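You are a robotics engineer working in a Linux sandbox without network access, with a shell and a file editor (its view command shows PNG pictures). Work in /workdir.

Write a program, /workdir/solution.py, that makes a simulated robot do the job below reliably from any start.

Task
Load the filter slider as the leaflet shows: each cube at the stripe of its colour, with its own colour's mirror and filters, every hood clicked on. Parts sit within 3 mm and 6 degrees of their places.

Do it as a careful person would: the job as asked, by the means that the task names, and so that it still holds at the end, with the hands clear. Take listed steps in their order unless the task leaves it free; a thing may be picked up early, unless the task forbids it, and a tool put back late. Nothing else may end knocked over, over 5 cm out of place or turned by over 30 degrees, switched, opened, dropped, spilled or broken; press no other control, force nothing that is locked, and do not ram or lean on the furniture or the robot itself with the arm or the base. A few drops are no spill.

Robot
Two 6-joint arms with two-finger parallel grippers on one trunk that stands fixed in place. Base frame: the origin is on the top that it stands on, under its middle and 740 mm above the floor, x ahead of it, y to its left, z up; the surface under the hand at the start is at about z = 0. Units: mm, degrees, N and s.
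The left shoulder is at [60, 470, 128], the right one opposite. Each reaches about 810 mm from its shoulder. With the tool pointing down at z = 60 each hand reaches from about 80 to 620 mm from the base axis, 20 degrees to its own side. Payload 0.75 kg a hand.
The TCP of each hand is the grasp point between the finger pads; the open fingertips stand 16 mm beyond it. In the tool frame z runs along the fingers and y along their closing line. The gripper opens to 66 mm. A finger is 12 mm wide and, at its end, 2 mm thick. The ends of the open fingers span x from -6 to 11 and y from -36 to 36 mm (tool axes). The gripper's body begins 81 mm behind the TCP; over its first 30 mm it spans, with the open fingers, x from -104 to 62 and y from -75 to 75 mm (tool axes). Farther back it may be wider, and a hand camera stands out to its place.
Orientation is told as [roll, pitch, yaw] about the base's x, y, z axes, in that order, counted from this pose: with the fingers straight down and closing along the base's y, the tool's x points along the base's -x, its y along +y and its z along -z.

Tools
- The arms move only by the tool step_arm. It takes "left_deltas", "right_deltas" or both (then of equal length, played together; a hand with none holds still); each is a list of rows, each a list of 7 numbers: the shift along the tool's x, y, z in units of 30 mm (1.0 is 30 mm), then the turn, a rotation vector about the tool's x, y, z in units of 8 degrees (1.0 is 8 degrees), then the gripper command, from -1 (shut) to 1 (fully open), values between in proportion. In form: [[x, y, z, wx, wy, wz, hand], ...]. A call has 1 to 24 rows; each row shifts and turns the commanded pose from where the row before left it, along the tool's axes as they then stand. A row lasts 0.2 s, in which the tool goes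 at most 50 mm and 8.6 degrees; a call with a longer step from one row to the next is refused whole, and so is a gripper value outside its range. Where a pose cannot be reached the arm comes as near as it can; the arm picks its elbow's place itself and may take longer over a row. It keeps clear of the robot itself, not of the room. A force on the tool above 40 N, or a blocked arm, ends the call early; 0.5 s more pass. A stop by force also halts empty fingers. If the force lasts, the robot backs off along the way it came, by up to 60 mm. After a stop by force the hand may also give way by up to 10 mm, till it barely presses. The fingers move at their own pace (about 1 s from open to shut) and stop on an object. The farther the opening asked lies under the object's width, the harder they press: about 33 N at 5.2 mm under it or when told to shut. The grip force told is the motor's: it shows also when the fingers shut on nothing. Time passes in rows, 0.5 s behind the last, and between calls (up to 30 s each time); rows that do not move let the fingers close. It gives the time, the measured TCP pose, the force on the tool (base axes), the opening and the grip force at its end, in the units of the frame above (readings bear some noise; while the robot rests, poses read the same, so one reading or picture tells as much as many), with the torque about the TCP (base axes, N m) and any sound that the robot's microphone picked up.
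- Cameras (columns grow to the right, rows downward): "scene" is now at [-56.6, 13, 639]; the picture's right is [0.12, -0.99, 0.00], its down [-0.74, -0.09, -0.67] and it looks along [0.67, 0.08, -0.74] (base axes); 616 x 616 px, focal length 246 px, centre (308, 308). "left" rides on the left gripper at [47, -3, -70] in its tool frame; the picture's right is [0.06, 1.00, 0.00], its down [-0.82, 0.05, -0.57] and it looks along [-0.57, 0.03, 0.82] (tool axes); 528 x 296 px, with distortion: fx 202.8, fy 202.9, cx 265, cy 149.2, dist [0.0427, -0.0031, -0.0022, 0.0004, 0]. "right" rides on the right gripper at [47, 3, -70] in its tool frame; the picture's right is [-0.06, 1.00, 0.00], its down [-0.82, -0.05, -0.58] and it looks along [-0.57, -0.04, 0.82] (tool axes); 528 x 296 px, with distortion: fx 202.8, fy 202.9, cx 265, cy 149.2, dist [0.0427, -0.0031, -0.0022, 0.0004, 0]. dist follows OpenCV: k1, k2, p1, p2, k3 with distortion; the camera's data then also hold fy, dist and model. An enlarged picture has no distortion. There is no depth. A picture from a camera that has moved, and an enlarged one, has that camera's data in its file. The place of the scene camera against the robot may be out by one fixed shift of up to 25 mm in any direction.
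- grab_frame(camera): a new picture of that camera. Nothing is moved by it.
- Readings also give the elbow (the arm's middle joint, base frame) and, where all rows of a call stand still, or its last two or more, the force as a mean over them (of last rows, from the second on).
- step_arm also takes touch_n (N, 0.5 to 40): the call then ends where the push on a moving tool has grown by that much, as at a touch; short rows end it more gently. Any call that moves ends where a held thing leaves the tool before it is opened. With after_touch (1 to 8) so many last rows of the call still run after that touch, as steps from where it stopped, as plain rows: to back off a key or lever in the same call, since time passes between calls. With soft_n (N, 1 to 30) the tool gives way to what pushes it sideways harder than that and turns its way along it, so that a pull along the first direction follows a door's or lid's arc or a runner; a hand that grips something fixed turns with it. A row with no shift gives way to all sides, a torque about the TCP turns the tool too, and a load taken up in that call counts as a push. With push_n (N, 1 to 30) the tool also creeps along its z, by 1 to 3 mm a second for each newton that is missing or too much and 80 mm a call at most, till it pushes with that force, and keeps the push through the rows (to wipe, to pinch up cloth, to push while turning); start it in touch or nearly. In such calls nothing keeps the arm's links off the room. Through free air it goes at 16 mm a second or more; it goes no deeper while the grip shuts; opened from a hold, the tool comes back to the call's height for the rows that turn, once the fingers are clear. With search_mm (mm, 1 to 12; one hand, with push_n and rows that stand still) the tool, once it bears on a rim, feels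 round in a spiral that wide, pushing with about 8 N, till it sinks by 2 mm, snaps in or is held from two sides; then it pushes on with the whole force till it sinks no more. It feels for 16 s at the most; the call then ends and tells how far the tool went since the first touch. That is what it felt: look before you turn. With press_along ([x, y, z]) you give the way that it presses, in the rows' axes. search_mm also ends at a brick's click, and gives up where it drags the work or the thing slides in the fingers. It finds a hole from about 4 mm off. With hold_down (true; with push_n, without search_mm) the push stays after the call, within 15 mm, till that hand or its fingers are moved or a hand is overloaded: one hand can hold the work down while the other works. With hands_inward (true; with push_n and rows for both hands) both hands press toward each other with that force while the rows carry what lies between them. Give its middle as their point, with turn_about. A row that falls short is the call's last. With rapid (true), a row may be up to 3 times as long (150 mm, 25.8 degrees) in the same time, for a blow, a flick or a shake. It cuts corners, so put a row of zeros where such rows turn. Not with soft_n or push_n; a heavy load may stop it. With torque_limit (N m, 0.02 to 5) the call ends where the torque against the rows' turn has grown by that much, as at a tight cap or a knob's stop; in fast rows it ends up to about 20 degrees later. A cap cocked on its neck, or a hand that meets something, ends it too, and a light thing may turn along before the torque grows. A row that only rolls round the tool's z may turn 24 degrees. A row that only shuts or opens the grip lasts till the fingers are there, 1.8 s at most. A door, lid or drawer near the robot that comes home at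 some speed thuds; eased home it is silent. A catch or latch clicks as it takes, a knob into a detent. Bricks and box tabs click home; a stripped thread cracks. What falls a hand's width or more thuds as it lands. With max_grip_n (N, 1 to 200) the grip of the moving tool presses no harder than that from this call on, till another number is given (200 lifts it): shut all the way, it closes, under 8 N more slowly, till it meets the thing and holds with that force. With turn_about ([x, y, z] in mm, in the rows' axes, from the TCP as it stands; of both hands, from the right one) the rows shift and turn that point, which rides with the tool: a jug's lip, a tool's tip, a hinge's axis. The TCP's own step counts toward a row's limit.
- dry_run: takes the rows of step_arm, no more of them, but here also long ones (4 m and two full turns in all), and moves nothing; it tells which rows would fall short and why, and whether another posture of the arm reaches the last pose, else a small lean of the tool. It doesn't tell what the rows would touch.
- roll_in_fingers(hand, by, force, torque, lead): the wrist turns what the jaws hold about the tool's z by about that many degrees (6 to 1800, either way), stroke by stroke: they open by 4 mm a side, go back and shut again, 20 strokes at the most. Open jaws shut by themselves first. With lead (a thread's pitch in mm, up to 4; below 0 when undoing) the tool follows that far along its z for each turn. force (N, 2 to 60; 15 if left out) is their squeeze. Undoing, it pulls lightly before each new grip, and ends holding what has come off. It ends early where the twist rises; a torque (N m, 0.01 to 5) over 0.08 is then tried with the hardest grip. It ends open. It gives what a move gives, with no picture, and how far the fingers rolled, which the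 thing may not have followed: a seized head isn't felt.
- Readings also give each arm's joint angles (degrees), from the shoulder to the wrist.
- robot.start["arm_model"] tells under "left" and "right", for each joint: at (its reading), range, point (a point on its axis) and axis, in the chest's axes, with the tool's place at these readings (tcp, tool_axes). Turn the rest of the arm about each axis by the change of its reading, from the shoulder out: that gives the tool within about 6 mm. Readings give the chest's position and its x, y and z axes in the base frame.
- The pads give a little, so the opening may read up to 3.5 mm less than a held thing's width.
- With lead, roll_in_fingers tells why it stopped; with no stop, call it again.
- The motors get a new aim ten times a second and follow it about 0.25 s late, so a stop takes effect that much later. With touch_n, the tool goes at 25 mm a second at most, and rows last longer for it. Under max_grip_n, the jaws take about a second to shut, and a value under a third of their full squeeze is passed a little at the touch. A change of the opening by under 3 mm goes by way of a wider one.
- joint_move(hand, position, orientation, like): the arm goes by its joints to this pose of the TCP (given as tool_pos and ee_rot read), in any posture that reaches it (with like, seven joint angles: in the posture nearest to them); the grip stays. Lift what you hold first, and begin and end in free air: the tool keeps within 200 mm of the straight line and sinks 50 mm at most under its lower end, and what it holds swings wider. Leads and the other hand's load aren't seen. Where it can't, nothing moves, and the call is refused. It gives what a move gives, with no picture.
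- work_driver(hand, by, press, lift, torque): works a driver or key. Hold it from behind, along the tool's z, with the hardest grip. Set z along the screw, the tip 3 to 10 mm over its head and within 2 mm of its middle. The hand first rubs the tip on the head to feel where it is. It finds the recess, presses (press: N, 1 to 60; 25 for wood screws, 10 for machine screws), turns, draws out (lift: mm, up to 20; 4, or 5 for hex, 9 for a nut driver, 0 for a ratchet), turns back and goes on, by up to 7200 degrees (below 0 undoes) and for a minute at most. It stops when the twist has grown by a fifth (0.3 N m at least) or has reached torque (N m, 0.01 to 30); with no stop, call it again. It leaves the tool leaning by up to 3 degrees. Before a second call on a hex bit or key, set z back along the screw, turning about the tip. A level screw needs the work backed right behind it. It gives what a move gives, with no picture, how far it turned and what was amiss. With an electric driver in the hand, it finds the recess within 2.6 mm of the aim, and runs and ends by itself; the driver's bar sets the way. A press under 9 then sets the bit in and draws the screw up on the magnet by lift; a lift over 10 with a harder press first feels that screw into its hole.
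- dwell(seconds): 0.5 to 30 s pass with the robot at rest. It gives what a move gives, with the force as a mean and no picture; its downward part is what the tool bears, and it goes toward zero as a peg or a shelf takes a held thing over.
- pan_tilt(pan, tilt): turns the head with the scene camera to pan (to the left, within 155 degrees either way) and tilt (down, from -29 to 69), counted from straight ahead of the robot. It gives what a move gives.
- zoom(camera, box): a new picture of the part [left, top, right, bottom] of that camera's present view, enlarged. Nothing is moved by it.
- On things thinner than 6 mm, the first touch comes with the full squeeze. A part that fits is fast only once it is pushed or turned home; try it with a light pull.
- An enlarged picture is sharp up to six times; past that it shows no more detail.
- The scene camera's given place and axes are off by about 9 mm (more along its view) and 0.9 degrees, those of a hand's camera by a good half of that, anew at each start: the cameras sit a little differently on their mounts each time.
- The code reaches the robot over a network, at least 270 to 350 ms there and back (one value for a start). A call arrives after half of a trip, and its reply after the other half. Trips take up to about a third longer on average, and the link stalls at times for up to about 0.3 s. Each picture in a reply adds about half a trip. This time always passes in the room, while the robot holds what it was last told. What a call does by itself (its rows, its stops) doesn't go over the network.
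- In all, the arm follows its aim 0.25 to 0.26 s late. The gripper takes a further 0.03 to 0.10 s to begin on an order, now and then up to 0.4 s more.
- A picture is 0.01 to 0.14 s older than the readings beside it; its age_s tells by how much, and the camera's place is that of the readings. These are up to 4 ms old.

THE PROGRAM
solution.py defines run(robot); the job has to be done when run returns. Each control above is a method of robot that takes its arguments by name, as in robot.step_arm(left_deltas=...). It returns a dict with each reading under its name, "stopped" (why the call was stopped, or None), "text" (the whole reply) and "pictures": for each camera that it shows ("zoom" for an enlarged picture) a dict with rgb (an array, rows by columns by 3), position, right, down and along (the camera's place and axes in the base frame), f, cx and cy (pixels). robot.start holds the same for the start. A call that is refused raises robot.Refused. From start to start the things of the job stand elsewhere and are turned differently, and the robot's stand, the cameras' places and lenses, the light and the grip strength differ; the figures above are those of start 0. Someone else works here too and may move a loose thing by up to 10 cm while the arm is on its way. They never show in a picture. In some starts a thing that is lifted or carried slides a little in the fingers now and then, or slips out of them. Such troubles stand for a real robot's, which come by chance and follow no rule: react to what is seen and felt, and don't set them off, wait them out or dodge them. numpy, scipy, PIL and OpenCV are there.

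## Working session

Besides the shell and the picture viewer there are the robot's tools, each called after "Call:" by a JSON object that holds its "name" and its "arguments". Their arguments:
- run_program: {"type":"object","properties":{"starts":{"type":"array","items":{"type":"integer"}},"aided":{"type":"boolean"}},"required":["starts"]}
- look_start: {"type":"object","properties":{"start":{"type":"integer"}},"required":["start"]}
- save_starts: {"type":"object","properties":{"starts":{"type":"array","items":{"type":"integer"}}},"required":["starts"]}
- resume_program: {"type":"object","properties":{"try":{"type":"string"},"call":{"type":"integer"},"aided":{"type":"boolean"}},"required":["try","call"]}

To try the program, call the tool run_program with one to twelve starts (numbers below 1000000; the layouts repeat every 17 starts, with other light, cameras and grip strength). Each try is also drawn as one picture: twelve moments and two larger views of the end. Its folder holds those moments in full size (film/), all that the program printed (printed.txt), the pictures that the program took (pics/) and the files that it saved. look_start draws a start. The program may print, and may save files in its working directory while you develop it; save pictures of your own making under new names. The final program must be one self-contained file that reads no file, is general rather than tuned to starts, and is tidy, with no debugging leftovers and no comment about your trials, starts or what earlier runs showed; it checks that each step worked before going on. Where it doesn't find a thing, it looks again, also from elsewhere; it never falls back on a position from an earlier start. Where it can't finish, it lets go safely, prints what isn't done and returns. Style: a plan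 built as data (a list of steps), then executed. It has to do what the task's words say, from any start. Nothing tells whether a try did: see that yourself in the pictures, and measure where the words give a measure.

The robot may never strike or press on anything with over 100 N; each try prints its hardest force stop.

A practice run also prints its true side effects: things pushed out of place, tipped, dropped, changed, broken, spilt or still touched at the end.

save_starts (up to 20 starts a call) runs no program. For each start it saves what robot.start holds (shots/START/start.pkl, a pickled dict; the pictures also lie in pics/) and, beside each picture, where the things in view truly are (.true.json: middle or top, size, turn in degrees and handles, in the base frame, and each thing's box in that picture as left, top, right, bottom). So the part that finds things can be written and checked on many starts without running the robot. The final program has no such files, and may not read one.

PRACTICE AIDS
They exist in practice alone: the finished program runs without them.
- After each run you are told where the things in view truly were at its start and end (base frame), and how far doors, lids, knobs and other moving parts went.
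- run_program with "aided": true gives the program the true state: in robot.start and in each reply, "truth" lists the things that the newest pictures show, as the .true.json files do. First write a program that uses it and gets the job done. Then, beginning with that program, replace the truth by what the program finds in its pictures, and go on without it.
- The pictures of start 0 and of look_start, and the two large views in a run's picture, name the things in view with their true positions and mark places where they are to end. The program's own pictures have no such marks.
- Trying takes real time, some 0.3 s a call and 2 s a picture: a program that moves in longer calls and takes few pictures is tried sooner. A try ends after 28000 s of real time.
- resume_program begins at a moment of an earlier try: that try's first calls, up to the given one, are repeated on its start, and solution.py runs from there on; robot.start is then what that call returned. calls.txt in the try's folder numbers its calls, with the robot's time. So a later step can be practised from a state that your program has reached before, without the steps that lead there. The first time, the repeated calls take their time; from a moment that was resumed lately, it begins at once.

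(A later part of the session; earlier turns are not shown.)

```bash
cd /workdir; cat runs/003_start6/printed.txt
```

```text
/workdir/runs/003_start6 ['.link', 'solution.py', 'printed.txt', 'pics'] True 2
start real 0.0 t 0.0 [395.7, -469.3, 203.6] [0.0, 0.7, 0.1] F [0.2, -0.7, -0.5] 66.2 [0.1, -3.8, 0.0, 99.1, 0.0, 85.4, 0.0] ['scene', 'right', 'left'] None
zero real 0.8 t 0.9 [395.7, -469.0, 203.6] [0.1, 0.7, 0.1] F [1.1, -0.5, 1.6] 66.2 [0.1, -3.8, 0.0, 99.1, 0.1, 85.4, 0.0] [] None
time: 0.9
left_tool_pos: [324.6, 477.3, 270.0]
left_ee_rot: [0.0, 0.7, 0.1]
left_force: [3.0, 0.3, 2.5]
left_mean force: [3.13, 0.75, 2.19]
left_moment: [-0.09, 0.16, -0.01]
left_finger_gap: 66.1
left_grasp_force: 0.0
left_joint angles: [-1.6, -16.9, 0.0, 99.7, 0.0, 97.9, -1.6]
left_elbow: [29.5, 468.7, 432.7]
right_tool_pos: [395.7, -469.0, 203.6]
right_ee_rot: [0.1, 0.7, 0.1]
right_force: [1.1, -0.5, 1.6]
right_mean force: [1.15, 0.58, 0.68]
right_moment: [-0.07, 0.14, 0.02]
right_finger_gap: 66.2
right_grasp_force: 0.2
right_joint angles: [0.1, -3.8, 0.0, 99.1, 0.1, 85.4, 0.0]
right_elbow: [98.2, -467.3, 429.4]
right joints allow a turn about the tool's z of: [170.0, -170.0]
chest position: [0.1, 0.1, 128.0]
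chest axes: [[1.0, 0.0, 0.0], [0.0, 1.0, 0.0], [0.0, 0.0, 1.0]]
head pan, tilt: [12.0, 52.2]
dict_keys(['stopped', 'text', 'time', 'left_tool_pos', 'left_ee_rot', 'left_force', 'left_mean force', 'left_moment', 'left_finger_gap', 'left_grasp_force', 'left_joint angles', 'left_elbow', 'right_tool_pos', 'right_ee_rot', 'right_force', 'right_mean force', 'right_moment', 'right_finger_gap', 'right_grasp_force', 'right_joint angles', 'right_elbow', "right joints allow a turn about the tool's z of", 'chest position', 'chest axes', 'head pan, tilt', 'truth', 'pictures'])
zero real 0.9 t 1.9 [395.7, -469.0, 203.5] [0.1, 0.7, 0.1] F [1.4, 0.5, 1.1] 66.2 [0.1, -3.8, 0.0, 99.1, 0.1, 85.4, 0.0] [] None
move 90,180 real 1.8 t 3.9 [305.1, -290.7, 203.0] [-0.4, 0.8, 0.2] F [-1.7, -0.4, -2.1] 66.2 [36.1, -9.6, 0.0, 105.6, 0.2, 85.0, 35.8] [] None
dwell real 1.0 t 5.2 [305.2, -290.6, 203.2] [-0.4, 0.8, 0.1] F [-0.9, -1.9, -1.6] 66.2 [36.1, -9.6, 0.0, 105.5, 0.2, 85.0, 35.9] [] None
dwell real 2.7 t 8.0 [305.3, -290.4, 203.4] [-0.4, 0.7, 0.1] F [-0.7, -0.2, -1.3] 66.2 [36.1, -9.6, 0.0, 105.5, 0.2, 85.0, 35.9] [] None
zero real 0.8 t 9.1 [305.4, -290.4, 203.5] [-0.4, 0.7, 0.1] F [-0.1, -0.3, -0.5] 66.2 [36.1, -9.6, 0.0, 105.5, 0.2, 85.0, 35.9] [] None
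down 90 real 1.2 t 10.5 [305.5, -290.2, 118.3] [0.1, 0.1, 0.1] F [-0.3, -0.2, 3.7] 66.2 [36.1, -6.1, 0.0, 118.6, 0.2, 67.6, 35.9] [] None
y+1 real 1.6 t 11.5 [305.9, -289.9, 117.3] [0.1, 0.1, 0.1] F [0.4, 0.1, 3.6] 66.2 [36.1, -6.0, 0.0, 118.7, 0.2, 67.3, 36.0] [] None
y+1 real 0.9 t 12.5 [305.1, -289.3, 116.5] [0.0, 0.2, 0.1] F [-0.3, -1.2, 2.4] 66.2 [36.3, -5.9, 0.0, 118.7, 0.2, 67.3, 36.2] [] None
y+1 real 0.9 t 13.6 [304.4, -288.2, 116.4] [0.0, 0.2, 0.1] F [-0.7, -1.6, 1.5] 66.2 [36.6, -5.9, 0.0, 118.7, 0.2, 67.3, 36.4] [] None
y+1 real 1.0 t 14.7 [304.0, -287.7, 114.8] [-0.1, 0.4, 0.0] F [-3.6, -3.1, -0.1] 66.2 [36.7, -5.6, 0.0, 118.7, 0.1, 67.3, 36.6] [] None
y+1 real 0.9 t 15.8 [304.0, -287.7, 114.1] [-0.3, 0.4, 0.0] F [-4.1, -4.1, -0.6] 66.2 [36.8, -5.4, 0.0, 118.7, 0.1, 67.3, 36.7] [] None
y+1 real 1.6 t 16.8 [303.7, -286.2, 113.6] [-0.3, 0.5, 0.0] F [-5.2, -5.1, -1.7] 66.2 [37.0, -5.2, 0.0, 118.6, 0.1, 67.3, 36.9] [] None
y-1 real 0.8 t 17.8 [303.9, -286.1, 113.7] [-0.3, 0.5, 0.0] F [-3.6, -1.9, -1.8] 66.2 [37.0, -5.2, 0.0, 118.5, 0.1, 67.3, 36.9] [] None
y-1 real 1.0 t 18.8 [304.0, -286.1, 113.8] [-0.3, 0.5, 0.0] F [-2.0, -1.7, 0.1] 66.2 [37.0, -5.2, 0.0, 118.5, 0.1, 67.3, 36.9] [] None
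y-1 real 1.0 t 19.8 [304.0, -286.1, 113.8] [-0.3, 0.5, 0.0] F [-2.2, -0.6, 0.4] 66.2 [37.0, -5.2, 0.0, 118.5, 0.1, 67.3, 36.9] [] None
y-1 real 0.9 t 20.9 [304.2, -286.3, 113.9] [-0.3, 0.5, 0.0] F [1.1, 1.5, 0.1] 66.2 [36.9, -5.2, 0.0, 118.5, 0.0, 67.3, 36.8] [] None
y-1 real 0.8 t 21.9 [305.0, -287.3, 113.7] [-0.3, 0.5, 0.0] F [3.6, 2.7, 1.8] 66.2 [36.7, -5.2, 0.0, 118.5, 0.0, 67.3, 36.6] [] None
y-1 real 1.5 t 22.9 [305.4, -288.2, 113.7] [-0.3, 0.5, 0.0] F [5.5, 5.3, 1.2] 66.2 [36.5, -5.2, 0.0, 118.5, 0.0, 67.3, 36.4] [] None
y-1 real 0.9 t 23.9 [305.9, -289.1, 113.7] [-0.4, 0.5, 0.0] F [6.1, 4.5, -0.5] 66.2 [36.3, -5.2, 0.0, 118.5, 0.0, 67.3, 36.2] [] None
y-1 real 0.8 t 24.9 [306.4, -290.1, 113.7] [-0.4, 0.5, 0.0] F [5.5, 4.2, 1.0] 66.2 [36.1, -5.2, 0.0, 118.6, 0.0, 67.3, 36.0] [] None
up1 real 0.8 t 26.0 [306.3, -290.2, 113.6] [-0.4, 0.5, 0.0] F [4.8, 5.1, -1.0] 66.2 [36.1, -5.3, 0.0, 118.6, 0.0, 67.3, 36.0] [] None
up1 real 0.8 t 27.0 [305.8, -290.8, 113.7] [-0.5, 0.7, 0.0] F [3.3, 3.7, -3.7] 66.2 [36.1, -5.3, 0.0, 118.6, 0.0, 67.6, 36.0] [] None
up1 real 0.9 t 28.0 [305.1, -291.3, 113.7] [-0.7, 0.9, 0.0] F [5.7, 4.1, -3.2] 66.2 [36.1, -5.3, 0.0, 118.6, 0.0, 67.8, 36.0] [] None
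up1 real 1.4 t 29.0 [305.0, -291.4, 113.8] [-0.7, 0.9, 0.0] F [4.5, 3.6, -3.8] 66.2 [36.1, -5.3, 0.0, 118.6, 0.0, 67.8, 36.0] [] None
up1 real 0.7 t 30.0 [304.3, -291.8, 114.2] [-0.8, 1.0, 0.0] F [4.3, 3.4, -4.7] 66.2 [36.1, -5.4, 0.0, 118.6, 0.0, 68.1, 36.0] [] None
up1 real 0.9 t 31.1 [303.9, -292.7, 114.6] [-0.9, 1.2, 0.0] F [2.0, 2.5, -5.9] 66.2 [36.1, -5.4, 0.0, 118.6, 0.0, 68.3, 36.0] [] None
{'stopped': None, 'text': 'right hand would fall short: row 1 (row 1: the arm is stretched; short by 261.0 mm and 0.0 degrees; no clear posture reaches the last pose from here)', 'right hand would fall short': 'row 1 (row 1: the arm is stretched; short by 261.0 mm and 0.0 degrees; no clear posture reaches the last pose from here)', 'truth': [{'name': 'filter slider', 'centre': [190.0, 166.0, 13.0], 'size': [266.0, 84.0, 26.0], 'yaw': -91.0, 'tilt': 0, 'foot_top_z': [0.0, 26.0]}, {'name': 'filter cube', 'centre': [253.0, -207.0, 18.0], 'size': [56.0, 56.0, 36.0], 'yaw': -16.0, 'tilt': 0, 'foot_top_z': [0.0, 36.0]}, {'name': 'mirror', 'centre': [206.0, 425.0, 27.0], 'size': [34.0, 5.0, 44.0], 'yaw': -93.0, 'tilt': 0, 'foot_top_z': [5.0, 49.0]}, {'name': 'narrow filter', 'centre': [251.0, 363.0, 27.0], 'size': [22.0, 6.0, 44.0], 'yaw': -93.0, 'tilt': 0, 'foot_top_z': [5.0, 49.0]}, {'name': 'wide filter', 'centre': [254.0, 423.0, 27.0], 'size': [29.0, 6.0, 44.0], 'yaw': -93.0, 'tilt': 0, 'foot_top_z': [5.0, 49.0]}, {'name': 'filter cube', 'centre': [389.0, -288.0, 18.0], 'size': [56.0, 56.0, 36.0], 'yaw': -176.0, 'tilt': 0, 'foot_top_z': [0.0, 36.0]}, {'name': 'mirror', 'centre': [299.0, 361.0, 27.0], 'size': [34.0, 5.0, 44.0], 'yaw': -93.0, 'tilt': 0, 'foot_top_z': [5.0, 49.0]}, {'name': 'narrow filter', 'centre': [209.0, 485.0, 27.0], 'size': [22.0, 6.0, 44.0], 'yaw': -93.0, 'tilt':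 0, 'foot_top_z': [5.0, 49.0]}, {'name': 'wide filter', 'centre': [305.0, 481.0, 27.0], 'size': [29.0, 6.0, 44.0], 'yaw': -93.0, 'tilt': 0, 'foot_top_z': [5.0, 49.0]}, {'name': 'filter cube', 'centre': [201.0, -42.0, 18.0], 'size': [56.0, 56.0, 36.0], 'yaw': 157.0, 'tilt': 0, 'foot_top_z': [0.0, 36.0]}, {'name': 'mirror', 'centre': [257.0, 483.0, 27.0], 'size': [34.0, 5.0, 44.0], 'yaw': -93.0, 'tilt': 0, 'foot_top_z': [5.0, 49.0]}, {'name': 'narrow filter', 'centre': [302.0, 421.0, 27.0], 'size': [22.0, 6.0, 44.0], 'yaw': -93.0, 'tilt': 0, 'foot_top_z': [5.0, 49.0]}, {'name': 'wide filter', 'centre': [203.0, 365.0, 27.0], 'size': [29.0, 6.0, 44.0], 'yaw': -93.0, 'tilt': 0, 'foot_top_z': [5.0, 49.0]}, {'name': 'light hood', 'centre': [338.0, -81.0, 19.0], 'size': [56.0, 56.0, 37.0], 'yaw': 77.0, 'tilt': 0, 'foot_top_z': [0.0, 37.0]}, {'name': 'light hood', 'centre': [432.0, -54.0, 19.0], 'size': [56.0, 56.0, 37.0], 'yaw': -25.0, 'tilt': 0, 'foot_top_z': [0.0, 37.0]}, {'name': 'light hood', 'centre': [356.0, -173.0, 19.0], 'size': [56.0, 56.0, 37.0], 'yaw': 48.0, 'tilt': 0, 'foot_top_z': [0.0, 37.0]}], 'pictures': {}} 0.47925567626953125
jm real 1.2 t 32.7 [298.2, -203.2, 144.4] [-0.4, 0.7, 29.7] F [-5.5, -6.4, -3.9] 66.2 [48.4, 2.4, 0.0, 103.3, -0.2, 75.2, 18.7] [] None
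time: 32.7
left_tool_pos: [324.2, 477.2, 270.0]
left_ee_rot: [0.0, 0.6, 0.0]
left_force: [1.2, -0.7, -0.1]
left_moment: [-0.03, 0.01, 0.01]
left_finger_gap: 66.1
left_grasp_force: 0.0
left_joint angles: [-1.5, -17.1, 0.0, 99.9, -0.1, 97.8, -1.6]
left_elbow: [28.0, 469.4, 430.8]
right_tool_pos: [298.2, -203.2, 144.4]
right_ee_rot: [-0.4, 0.7, 29.7]
right_force: [-5.5, -6.4, -3.9]
right_moment: [0.13, -0.2, 0.01]
right_finger_gap: 66.2
right_grasp_force: 0.2
right_joint angles: [48.4, 2.4, 0.0, 103.3, -0.2, 75.2, 18.7]
right_elbow: [108.1, -417.0, 424.2]
chest position: [0.1, 0.1, 128.0]
chest axes: [[1.0, 0.0, 0.0], [0.0, 1.0, 0.0], [0.0, 0.0, 1.0]]
head pan, tilt: [12.0, 52.2]
jm real 0.8 t 33.7 [298.5, -202.8, 144.6] [-0.5, 0.8, 29.9] F [-5.2, -6.3, -2.5] 66.2 [48.4, 2.5, 0.0, 103.1, -0.2, 75.4, 18.5] [] None
jm real 1.3 t 34.7 [298.8, -202.2, 144.2] [-0.5, 0.9, 30.0] F [-5.9, -7.6, -2.4] 66.2 [48.4, 2.7, 0.0, 103.0, -0.2, 75.4, 18.4] [] None
jm real 0.8 t 35.8 [300.6, -202.3, 144.9] [-0.4, 0.8, 30.0] F [-5.6, -6.4, -2.5] 66.2 [48.1, 2.8, 0.0, 102.7, -0.2, 75.4, 18.2] [] None
jm real 1.0 t 37.3 [302.1, -200.2, 141.5] [9.3, -18.6, 30.2] F [5.6, 7.2, 0.5] 66.2 [45.9, -9.0, 0.0, 119.5, 5.4, 49.3, 11.3] [] None
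1.1447508335113525 taken {'position': array([ 249. , -241.1,  192.4]), 'right': array([-0.4918,  0.8532,  0.1738]), 'down': array([0.5851, 0.1759, 0.7916]), 'along': array([ 0.6448,  0.491 , -0.5857]), 'f': 202.8, 'cx': 265.0, 'cy': 149.2, 'fy': 202.9, 'dist': array([ 0.0427, -0.0031, -0.0022,  0.0004,  0.    ]), 'model': 'radial', 'age_s': 0.077}
0.9541552066802979 2.97 times; it has an f, cx and cy of its own {'position': array([ 249.2, -241.3,  192.5]), 'right': array([-0.4919,  0.8527,  0.1757]), 'down': array([0.586 , 0.1749, 0.7912]), 'along': array([ 0.6439,  0.4922, -0.5858]), 'f': 602.2, 'cx': 263.9, 'cy': 145.4, 'age_s': 0.099, 'rgb': (296, 528, 3)}
0.8930649757385254 1.02 times; it has an f, cx and cy of its own {'position': array([ 249.2, -241.4,  192.5]), 'right': array([-0.4918,  0.8528,  0.1758]), 'down': array([0.586 , 0.1749, 0.7912]), 'along': array([ 0.6439,  0.4921, -0.5858]), 'f': 207.3, 'cx': 264.9, 'cy': 148.5, 'age_s': 0.094, 'rgb': (296, 528, 3)}
0.867387056350708 1.02 times; it has an f, cx and cy of its own {'position': array([ 249.1, -241.4,  192.5]), 'right': array([-0.4918,  0.8528,  0.1758]), 'down': array([0.5861, 0.1749, 0.7911]), 'along': array([ 0.6439,  0.4921, -0.5858]), 'f': 207.3, 'cx': 264.9, 'cy': 148.5, 'age_s': 0.089, 'rgb': (296, 528, 3)}
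pt real 0.8 t 40.8 [301.9, -200.3, 141.6] [9.5, -18.7, 30.2] F [5.2, 5.9, -2.6] 66.2 [45.7, -9.1, 0.0, 119.6, 5.7, 49.2, 11.0] [] None
[{'name': 'filter slider', 'centre': [190.0, 166.0, 13.0], 'size': [266.0, 84.0, 26.0], 'yaw': -91.0, 'tilt': 0, 'foot_top_z': [0.0, 26.0]}, {'name': 'filter cube', 'centre': [253.0, -207.0, 18.0], 'size': [56.0, 56.0, 36.0], 'yaw': -16.0, 'tilt': 0, 'foot_top_z': [0.0, 36.0]}]
```

```bash
mkdir -p /workdir/dev && cd /workdir
cat > dev/devlog.py <<'E'
"""Development only: records every call and reply of a try."""
import pickle, cv2, numpy as np
class Recorder:
    def __init__(self, robot, path='log.pkl'):
        self._r = robot; self._f = open(path, 'wb'); self.Refused = robot.Refused; self.start = robot.start
        self._dump('start', {}, robot.start)
    def _dump(self, name, kw, rep):
        if isinstance(rep, dict):
            rep = dict(rep)
            rep['pictures'] = {c: dict(p, rgb=cv2.imencode('.png', p['rgb'])[1]) for c, p in rep.get('pictures', {}).items()}
        pickle.dump((name, kw, rep), self._f); self._f.flush()
    def note(self, tag, data):
        self._dump('note', {'tag': tag, 'data': data}, None)
    def __getattr__(self, name):
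        fn = getattr(self._r, name)
        def call(**kw):
            try:
                rep = fn(**kw)
            except self.Refused as e:
                self._dump(name, kw, 'REFUSED ' + str(e)); raise
            self._dump(name, kw, rep); return rep
        return call
def load(path, decode=True):
    out = []
    with open(path, 'rb') as f:
        while True:
            try: name, kw, rep = pickle.load(f)
            except (EOFError, pickle.UnpicklingError): break
            if decode and isinstance(rep, dict):
                for p in rep['pictures'].values(): p['rgb'] = cv2.imdecode(p['rgb'], -1)
            out.append((name, kw, rep))
    return out
def sheet(ims, cols, path, scale=1.0):
    h = max(i.shape[0] for i in ims); w = max(i.shape[1] for i in ims)
    rows = (len(ims) + cols - 1) // cols
    g = np.zeros((rows * h, cols * w, 3), np.uint8)
    for k, i in enumerate(ims):
        g[k // cols * h:k // cols * h + i.shape[0], k % cols * w:k % cols * w + i.shape[1]] = i
    if scale != 1: g = cv2.resize(g, None, fx=scale, fy=scale, interpolation=cv2.INTER_AREA if scale < 1 else cv2.INTER_CUBIC)
    cv2.imwrite(path, g[..., ::-1])
E
cat > solution.py <<'E'
import sys; sys.path.insert(0,'/workdir/dev')
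import numpy as np, devlog
from scipy.spatial.transform import Rotation as Ro
def run(robot):
    robot=devlog.Recorder(robot)
    def view(h,p,yaw,D,pitch=0,box=None,tag=''):
        R=Ro.from_euler('xyz',[0,pitch,yaw],degrees=True).as_matrix()@np.diag([-1,1,-1.])
        # the point lies 12 degrees above the optical axis
        a=np.radians(35-12)
        tcp=np.array(p)-R@(np.array([47,0,-70])+D*np.array([-np.sin(a),0,np.cos(a)]))
        try:
            r=robot.joint_move(hand=h,position=tcp.tolist(),orientation=[0,pitch,yaw])
        except robot.Refused as e:
            print('refused',h,p,yaw,e); return
        robot.dwell(seconds=0.5)
        robot.note('view',(tag,h,p,yaw,D,pitch))
        robot.grab_frame(camera=h)
        w=box or 240
        robot.zoom(camera=h,box=[265-w/2,max(0,106-w*0.28),265+w/2,max(0,106-w*0.28)+w*0.56])
    for yaw,pitch in [(0,0),(60,0),(120,0),(-50,0),(-110,0),(30,-25),(-40,-25),(90,-25)]:
        view('right',[253,-207,25],yaw,190,pitch,tag='cube')
    for yaw,pitch in [(0,0),(50,0),(-50,0),(60,-25)]:
        view('right',[338,-81,25],yaw,190,pitch,tag='hood')
    robot.joint_move(hand='right',position=[380,-470,200],orientation=[0,0,0])
    robot.joint_move(hand='left',position=[200,400,200],orientation=[0,0,0])
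    for p,yaw,pitch,D,b in [([190,166,10],0,0,260,330),([190,166,10],-90,0,260,330),([190,166,10],-180,0,260,330),([190,166,10],-45,0,260,330),([190,100,10],0,0,190,240),([190,100,10],-90,0,190,240),([190,50,10],-60,-20,190,240),([190,255,10],-150,0,190,240)]:
        view('left',p,yaw,D,pitch,b,tag='slider')
    for p,yaw,pitch,D,b in [([254,423,30],0,0,280,330),([254,423,30],-90,0,280,330),([254,423,30],170,0,280,330),([299,361,35],0,-25,180,110),([302,421,35],0,-25,180,110),([305,481,35],0,-25,180,110),([206,425,35],170,-25,180,110),([209,485,35],170,-25,180,110),([203,365,35],170,-25,180,110),([206,425,35],-90,0,180,110),([209,485,35],90,0,180,110),([203,365,35],-90,0,180,110)]:
        view('left',p,yaw,D,pitch,b,tag='rack')
E
```

```text
(no output)
```

Call:
{"name": "run_program", "arguments": {"starts": [6]}}

```text
start 6: the program ran to its end; ended at 147 s after 124 calls; force stops 0; side effects: none; picture: runs/004_start6/film.png
truly, at the start (base frame, mm): filter slider middle [190.0, 166.0, 13.0], turned -91.0 degrees; filter cube middle [253.0, -207.0, 18.0], turned -16.0 degrees; mirror middle [206.0, 425.0, 27.0], turned -93.0 degrees; narrow filter middle [251.0, 363.0, 27.0], turned -93.0 degrees; wide filter middle [254.0, 423.0, 27.0], turned -93.0 degrees; filter cube middle [389.0, -288.0, 18.0], turned -176.0 degrees; mirror middle [299.0, 361.0, 27.0], turned -93.0 degrees; narrow filter middle [209.0, 485.0, 27.0], turned -93.0 degrees; wide filter middle [305.0, 481.0, 27.0], turned -93.0 degrees; filter cube middle [201.0, -42.0, 18.0], turned 157.0 degrees; mirror middle [257.0, 483.0, 27.0], turned -93.0 degrees; narrow filter middle [302.0, 421.0, 27.0], turned -93.0 degrees; wide filter middle [203.0, 365.0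, 27.0], turned -93.0 degrees; light hood middle [338.0, -81.0, 19.0], turned 77.0 degrees; light hood middle [432.0, -54.0, 19.0], turned -25.0 degrees; light hood middle [356.0, -173.0, 19.0], turned 48.0 degrees
truly, at the end (base frame, mm): filter slider middle [190.0, 166.0, 13.0], turned -91.0 degrees; filter cube middle [253.0, -207.0, 18.0], turned -16.0 degrees; mirror middle [206.0, 425.0, 27.0], turned -93.0 degrees; narrow filter middle [251.0, 363.0, 27.0], turned -93.0 degrees; wide filter middle [254.0, 423.0, 27.0], turned -93.0 degrees; filter cube middle [389.0, -288.0, 18.0], turned -176.0 degrees; mirror middle [299.0, 361.0, 27.0], turned -93.0 degrees; filter cube middle [201.0, -42.0, 18.0], turned 157.0 degrees; mirror middle [257.0, 483.0, 27.0], turned -93.0 degrees; narrow filter middle [302.0, 421.0, 27.0], turned -93.0 degrees; wide filter middle [203.0, 365.0, 27.0], turned -93.0 degrees; light hood middle [338.0, -81.0, 19.0], turned 77.0 degrees; light hood middle [432.0, -54.0, 19.0], turned -25.0 degrees; light hood middle [356.0, -173.0, 19.0], turned 48.0 degrees; optics holder middle [254.0, 423.0, 9.0], turned -93.0 degrees; leaflet middle [457.0, 265.0, 133.0], turned -92.0 degrees
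refused left [254, 423, 30] 170 it found no way there; nothing moved
refused left [206, 425, 35] 170 it found no way there; nothing moved
```

```bash
cd /workdir; cat runs/004_start6/printed.txt; python3 -c "
import sys; sys.path.insert(0,'dev'); import devlog
L=devlog.load('runs/004_start6/log.pkl')
z=[r['pictures']['zoom']['rgb'] for n,k,r in L if n=='zoom']
print(len(z))
devlog.sheet(z[:12],3,'tmp/a.png'); devlog.sheet(z[12:],3,'tmp/b.png')
"
```

```text
refused left [254, 423, 30] 170 it found no way there; nothing moved
refused left [206, 425, 35] 170 it found no way there; nothing moved
30
```

View /workdir/tmp/a.png

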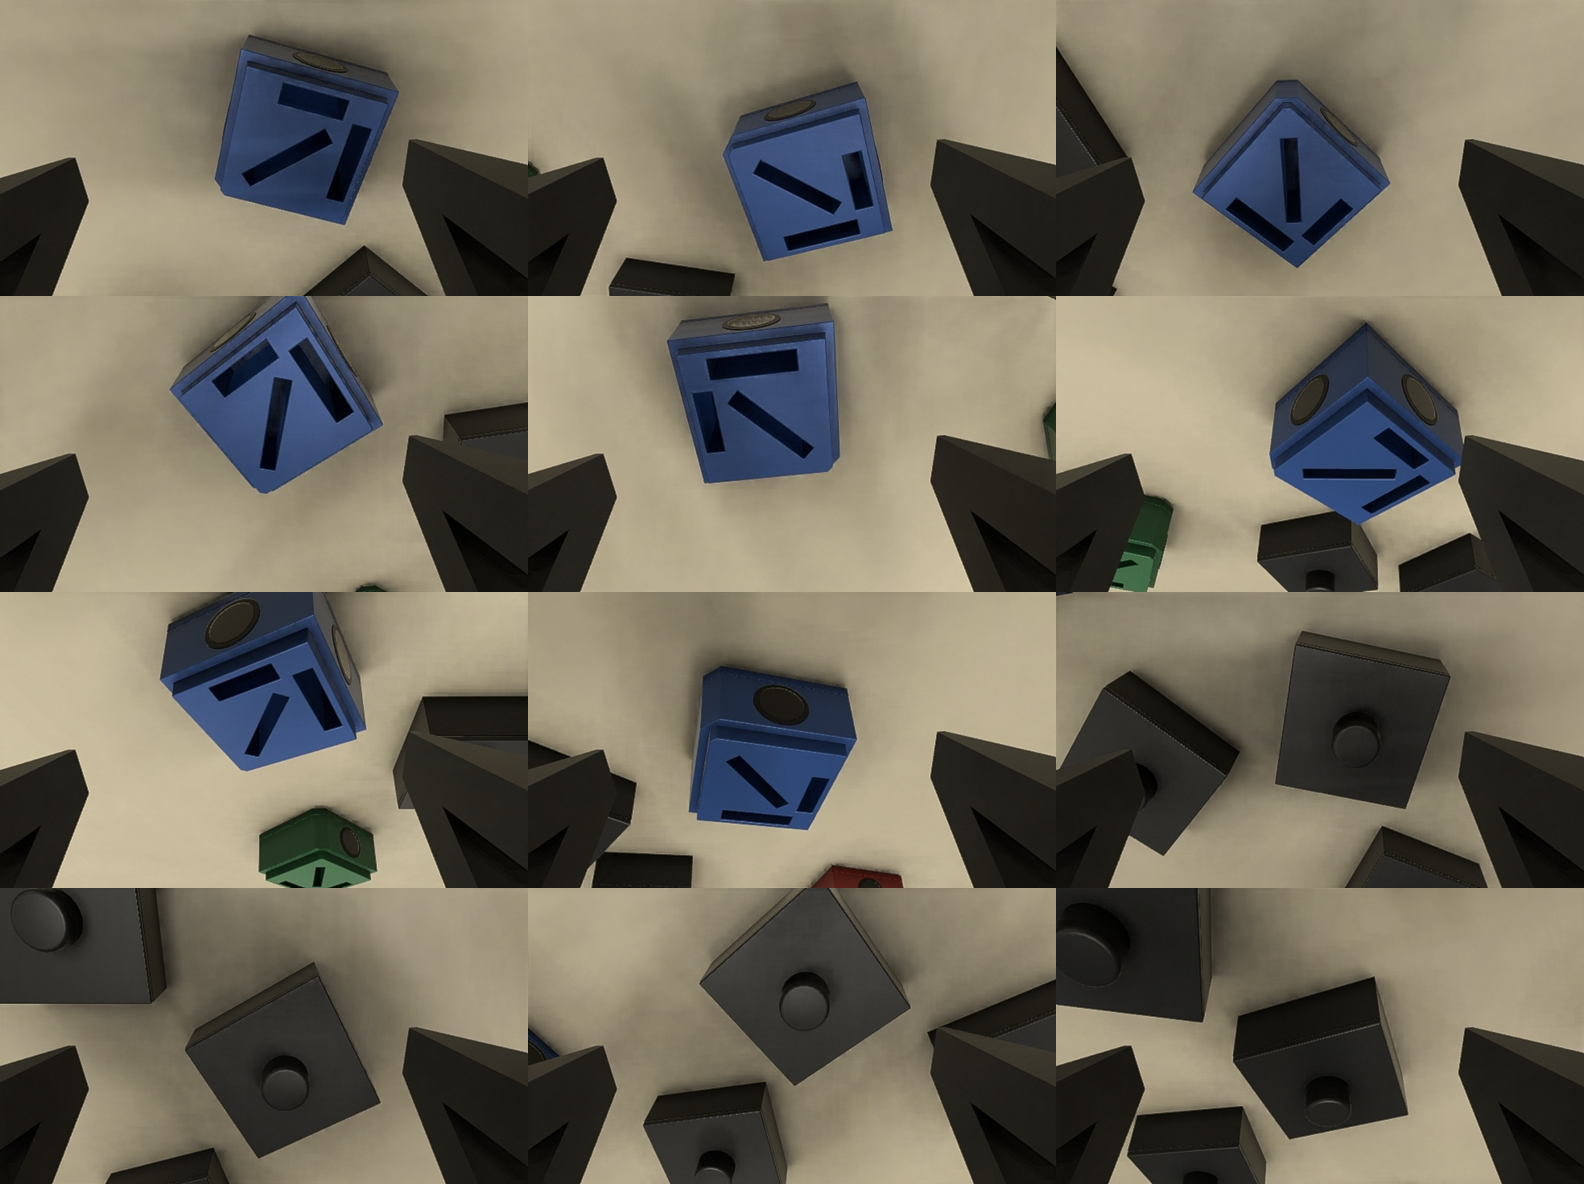

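View /workdir/tmp/b.png

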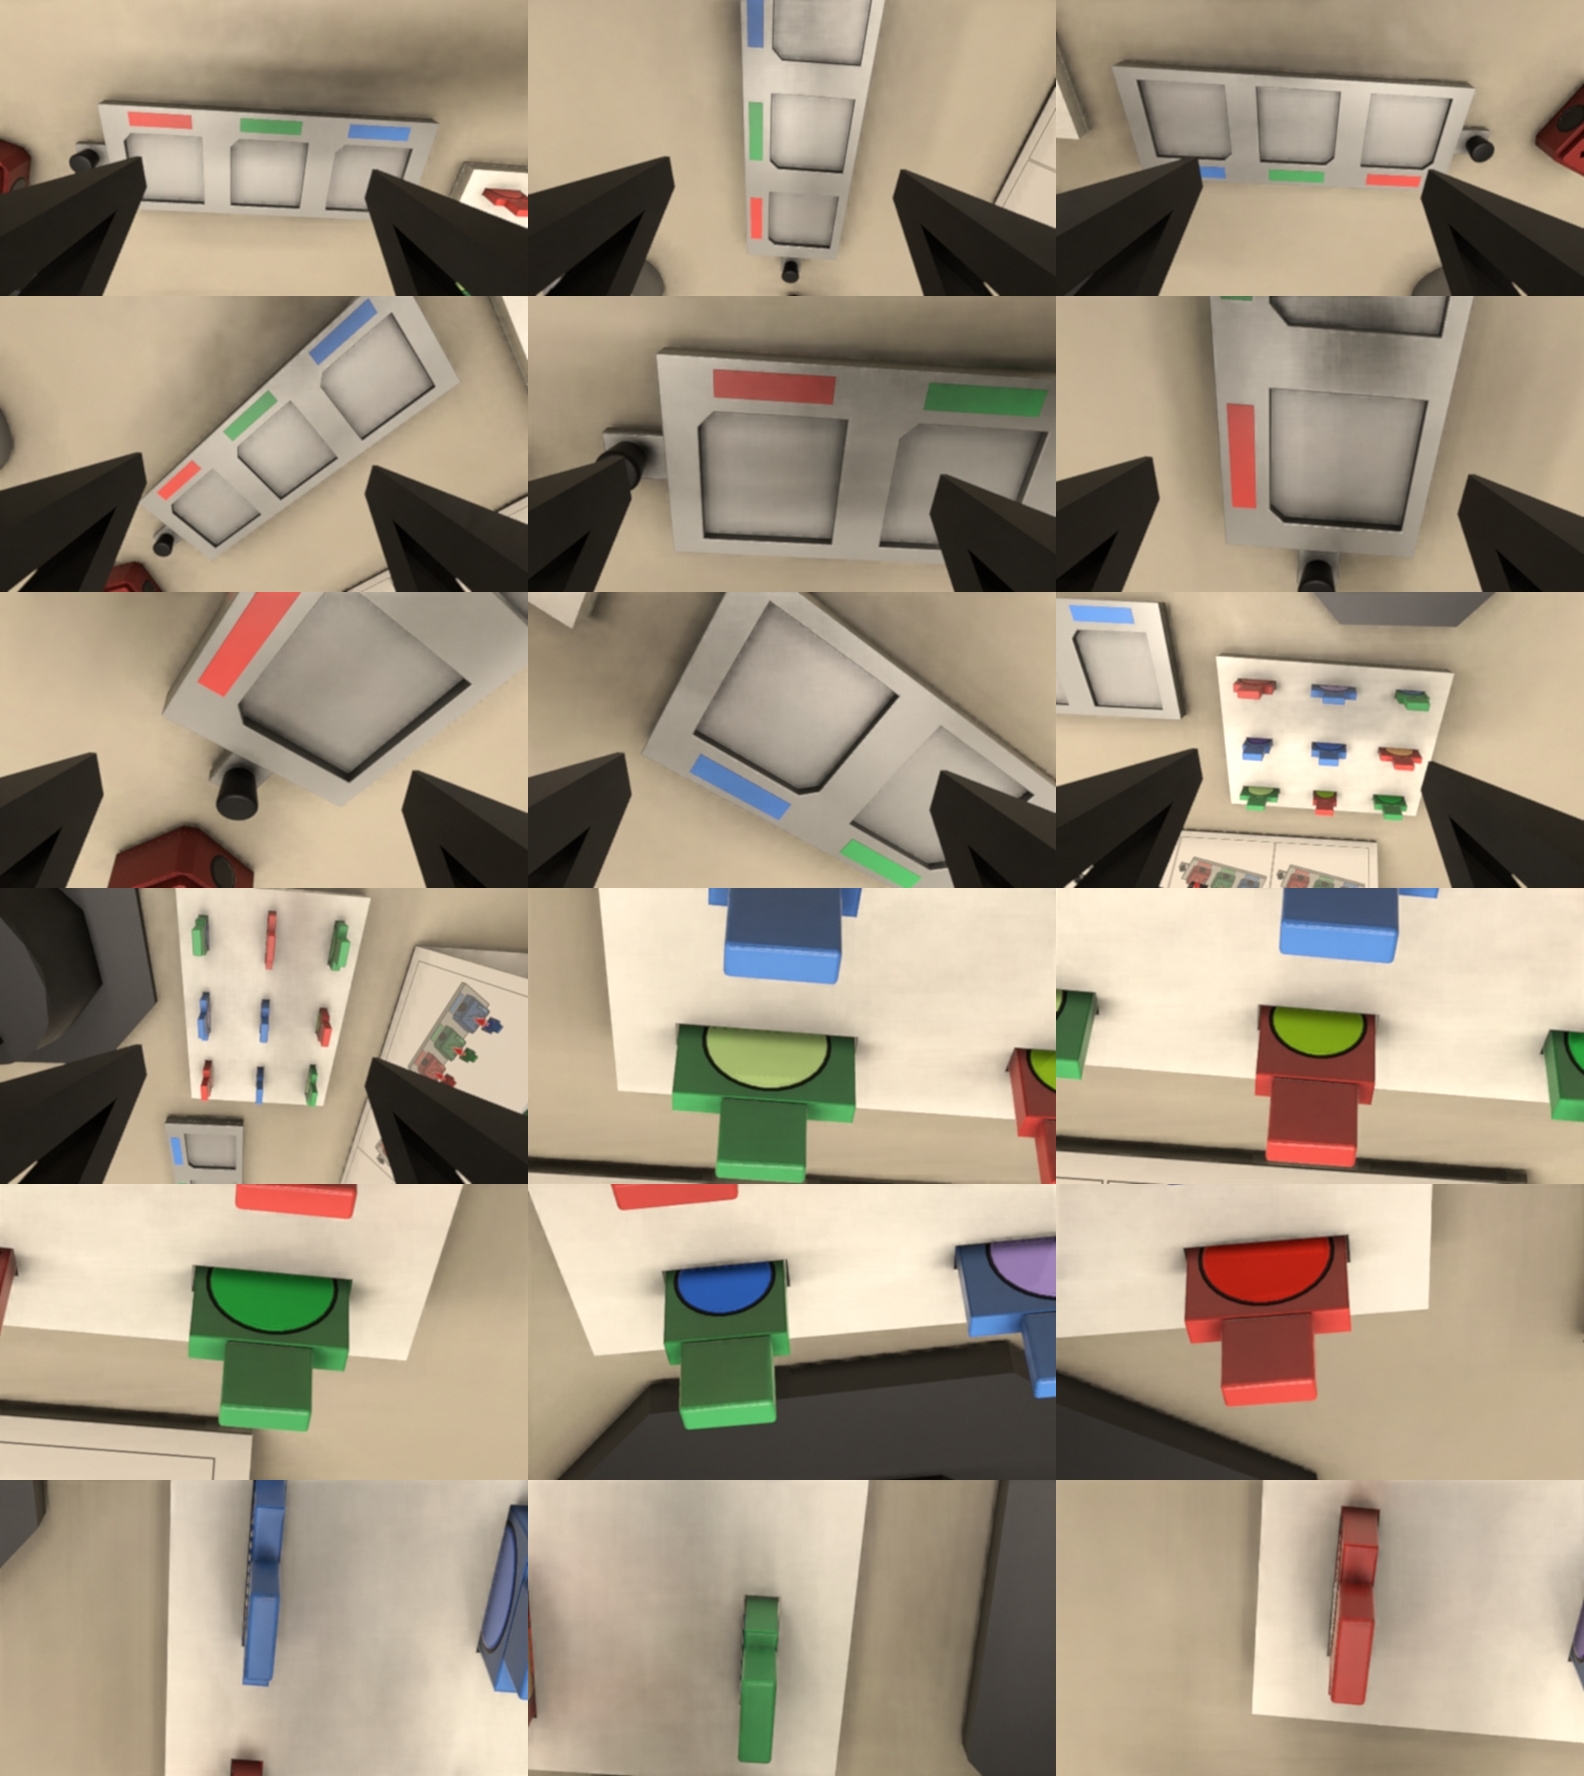

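```bash
cd /workdir; cat > tmp/bp.py <<'E'
import json,numpy as np
np.set_printoptions(precision=1,suppress=True,linewidth=200)
def bp(n,pts,z,off):
    c=json.load(open(f'runs/002_start6/pics/{n:03d}_zoom.json'))
    p=np.array(pts,float)-off
    d=np.array(c['along'])+np.outer((p[:,0]-c['cx'])/c['f'],c['right'])+np.outer((p[:,1]-c['cy'])/c['f'],c['down'])
    o=np.array(c['position'])
    return (o+d*((z-o[2])/d[:,2])[:,None])[:,:2]
def loc(P,c,yaw):
    a=np.radians(yaw); R=np.array([[np.cos(a),-np.sin(a)],[np.sin(a),np.cos(a)]]); return (P-c)@R
top=bp(14,[(848,698),(1112,809),(1121,823),(1062,1050),(781,921)],36,(616,616)); c=(top[0]+top[3])/2; print(c)
y=np.degrees(np.arctan2(*(top[0]-top[4])[::-1])); print(y)
print('top',loc(top,c,y).ravel())
for n,p,z in [('wide',[(846,746),(886,761),(846,899),(807,883)],36),('narrow',[(866,912),(1000,972),(994,1004),(858,944)],36),('diag',[(882,873),(1056,818),(1074,847),(900,903)],36),('body',[(822,689),(1126,848),(1068,1087),(744,944)],30),('foot',[(696,1008),(1005,1147)],0)]:
    print(n,loc(bp(14,p,z,(616,616)),c,y).ravel())
Z=12
o=bp(11,[(702,162),(1166,261),(1130,429),(634,314)],Z,(616,0)); c=o.mean(0); y=np.degrees(np.arctan2(*(o[1]-o[0])[::-1])); print(c,y)
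for n,p,z in [('out',[(702,162),(1166,261),(1130,429),(634,314)],Z),('p0',[(721,179),(829,202),(793,295),(776,304),(676,281)],Z),('p1',[(870,211),(980,234),(950,331),(934,340),(831,316)],Z),('p2',[(1023,244),(1137,268),(1114,368),(1098,377),(991,352)],Z),('s0',[(682,296),(770,315),(763,334),(675,314)],Z),('s2',[(1000,369),(1093,389),(1088,409),(995,388)],Z),('knob',[(1184,338)],26),('tab',[(1207,338),(1199,377),(1147,367)],6),('foot',[(1130,437)],0)]:
    print(n,loc(bp(11,p,z,(616,0)),c,y).ravel())
Z=18
o=bp(10,[(203,125),(606,208),(455,500),(14,392)],Z,(0,0)); c=o.mean(0); y=np.degrees(np.arctan2(*(o[1]-o[0])[::-1])); print(c,y,loc(o,c,y).ravel())
print('tabs',loc(bp(10,[(198,116),(232,123),(334,147),(369,154),(477,178),(514,186),(352,388),(392,398),(271,245),(308,253)],49,(0,0)),c,y).ravel())
for Z in (25,27):
  o=bp(16,[(1367,212),(1524,268),(1481,400),(1320,338)],Z,(1232,0)); c=o.mean(0); y=np.degrees(np.arctan2(*(o[1]-o[0])[::-1])); print(c,y,loc(o,c,y).ravel(), loc(bp(16,[(1466,433),(1309,373)],0,(1232,0)),c,y).ravel(), loc(bp(16,[(1405,286),(1456,286)],37,(1232,0)),c,y).ravel())
E
python3 tmp/bp.py; python3 -c "
import sys; sys.path.insert(0,'dev'); import devlog,cv2
L=devlog.load('runs/004_start6/log.pkl')
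z=[r['pictures']['zoom']['rgb'] for n,k,r in L if n=='zoom']
g=[r['pictures'][k['camera']]['rgb'] for n,k,r in L if n=='grab_frame']
import numpy as np
f=lambda i:(255*(i/255.)**0.5).astype('uint8')
devlog.sheet([f(g[2]),f(g[13])],1,'tmp/a.png',2.2)
"
```

```text
[ 261.9 -204.9]
-16.061563969130113
top [ 24.3  23.7  24.5 -22.3  22.5 -24.2 -24.3 -23.7 -23.5  23.7]
wide [ 14.7  21.7  15.1  14.8 -14.2  14.8 -14.5  21.4]
narrow [-15.   11.2 -15.2 -11.5 -21.5 -11.8 -21.5  11. ]
diag [ -6.5  10.4  18.1 -14.   14.  -17.9 -10.6   6.4]
body [ 27.9  27.2  22.1 -27.4 -26.9 -27.4 -27.2  27.2]
foot [-25.9  26.8 -25.7 -27.6]
[200.5 175.4] -91.22091154787373
out [-119.1   41.4  117.9   41.4  118.9  -41.5 -117.6  -41.3]
p0 [-106.1   34.6  -49.5   34.7  -49.   -15.5  -55.1  -21.6 -105.4  -21.4]
p1 [-28.3  34.6  27.5  34.9  28.  -15.8  22.1 -21.7 -28.  -21.4]
p2 [ 49.1  34.5 105.2  34.7 105.7 -15.9  99.6 -21.6  49.2 -21.3]
s0 [-99.5 -27.9 -55.8 -27.4 -55.5 -36.9 -99.  -37. ]
s2 [ 55.4 -28.1  98.7 -27.6  98.7 -37.   55.7 -37.2]
knob [134.4  -0.6]
tab [144.   10.5 143.9  -8.8 119.8  -9.6]
foot [118.9 -40.8]
[262.  416.3] -91.70253564463941 [-88.4  65.1  88.7  65.1  88.8 -66.2 -89.1 -64.1]
tabs [-67.7  49.5 -53.   49.5  -8.7  48.2   6.   48.3  51.4  47.5  66.7  47.3  50.  -47.4  65.5 -47.7  -8.8   1.    6.3   1. ]
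[346.1 -80. ] -102.76620013616798 [-27.6  27.9  27.4  27.9  27.4 -28.2 -27.1 -27.6] [ 27.5 -26.3 -27.2 -26.2] [-7.2 -4.4  8.1  2.6]
[344.7 -79.7] -102.76620013616788 [-27.5  27.8  27.3  27.8  27.3 -28.1 -27.  -27.5] [ 27.5 -24.9 -27.1 -24.8] [-7.2 -3.1  8.1  4. ]
```

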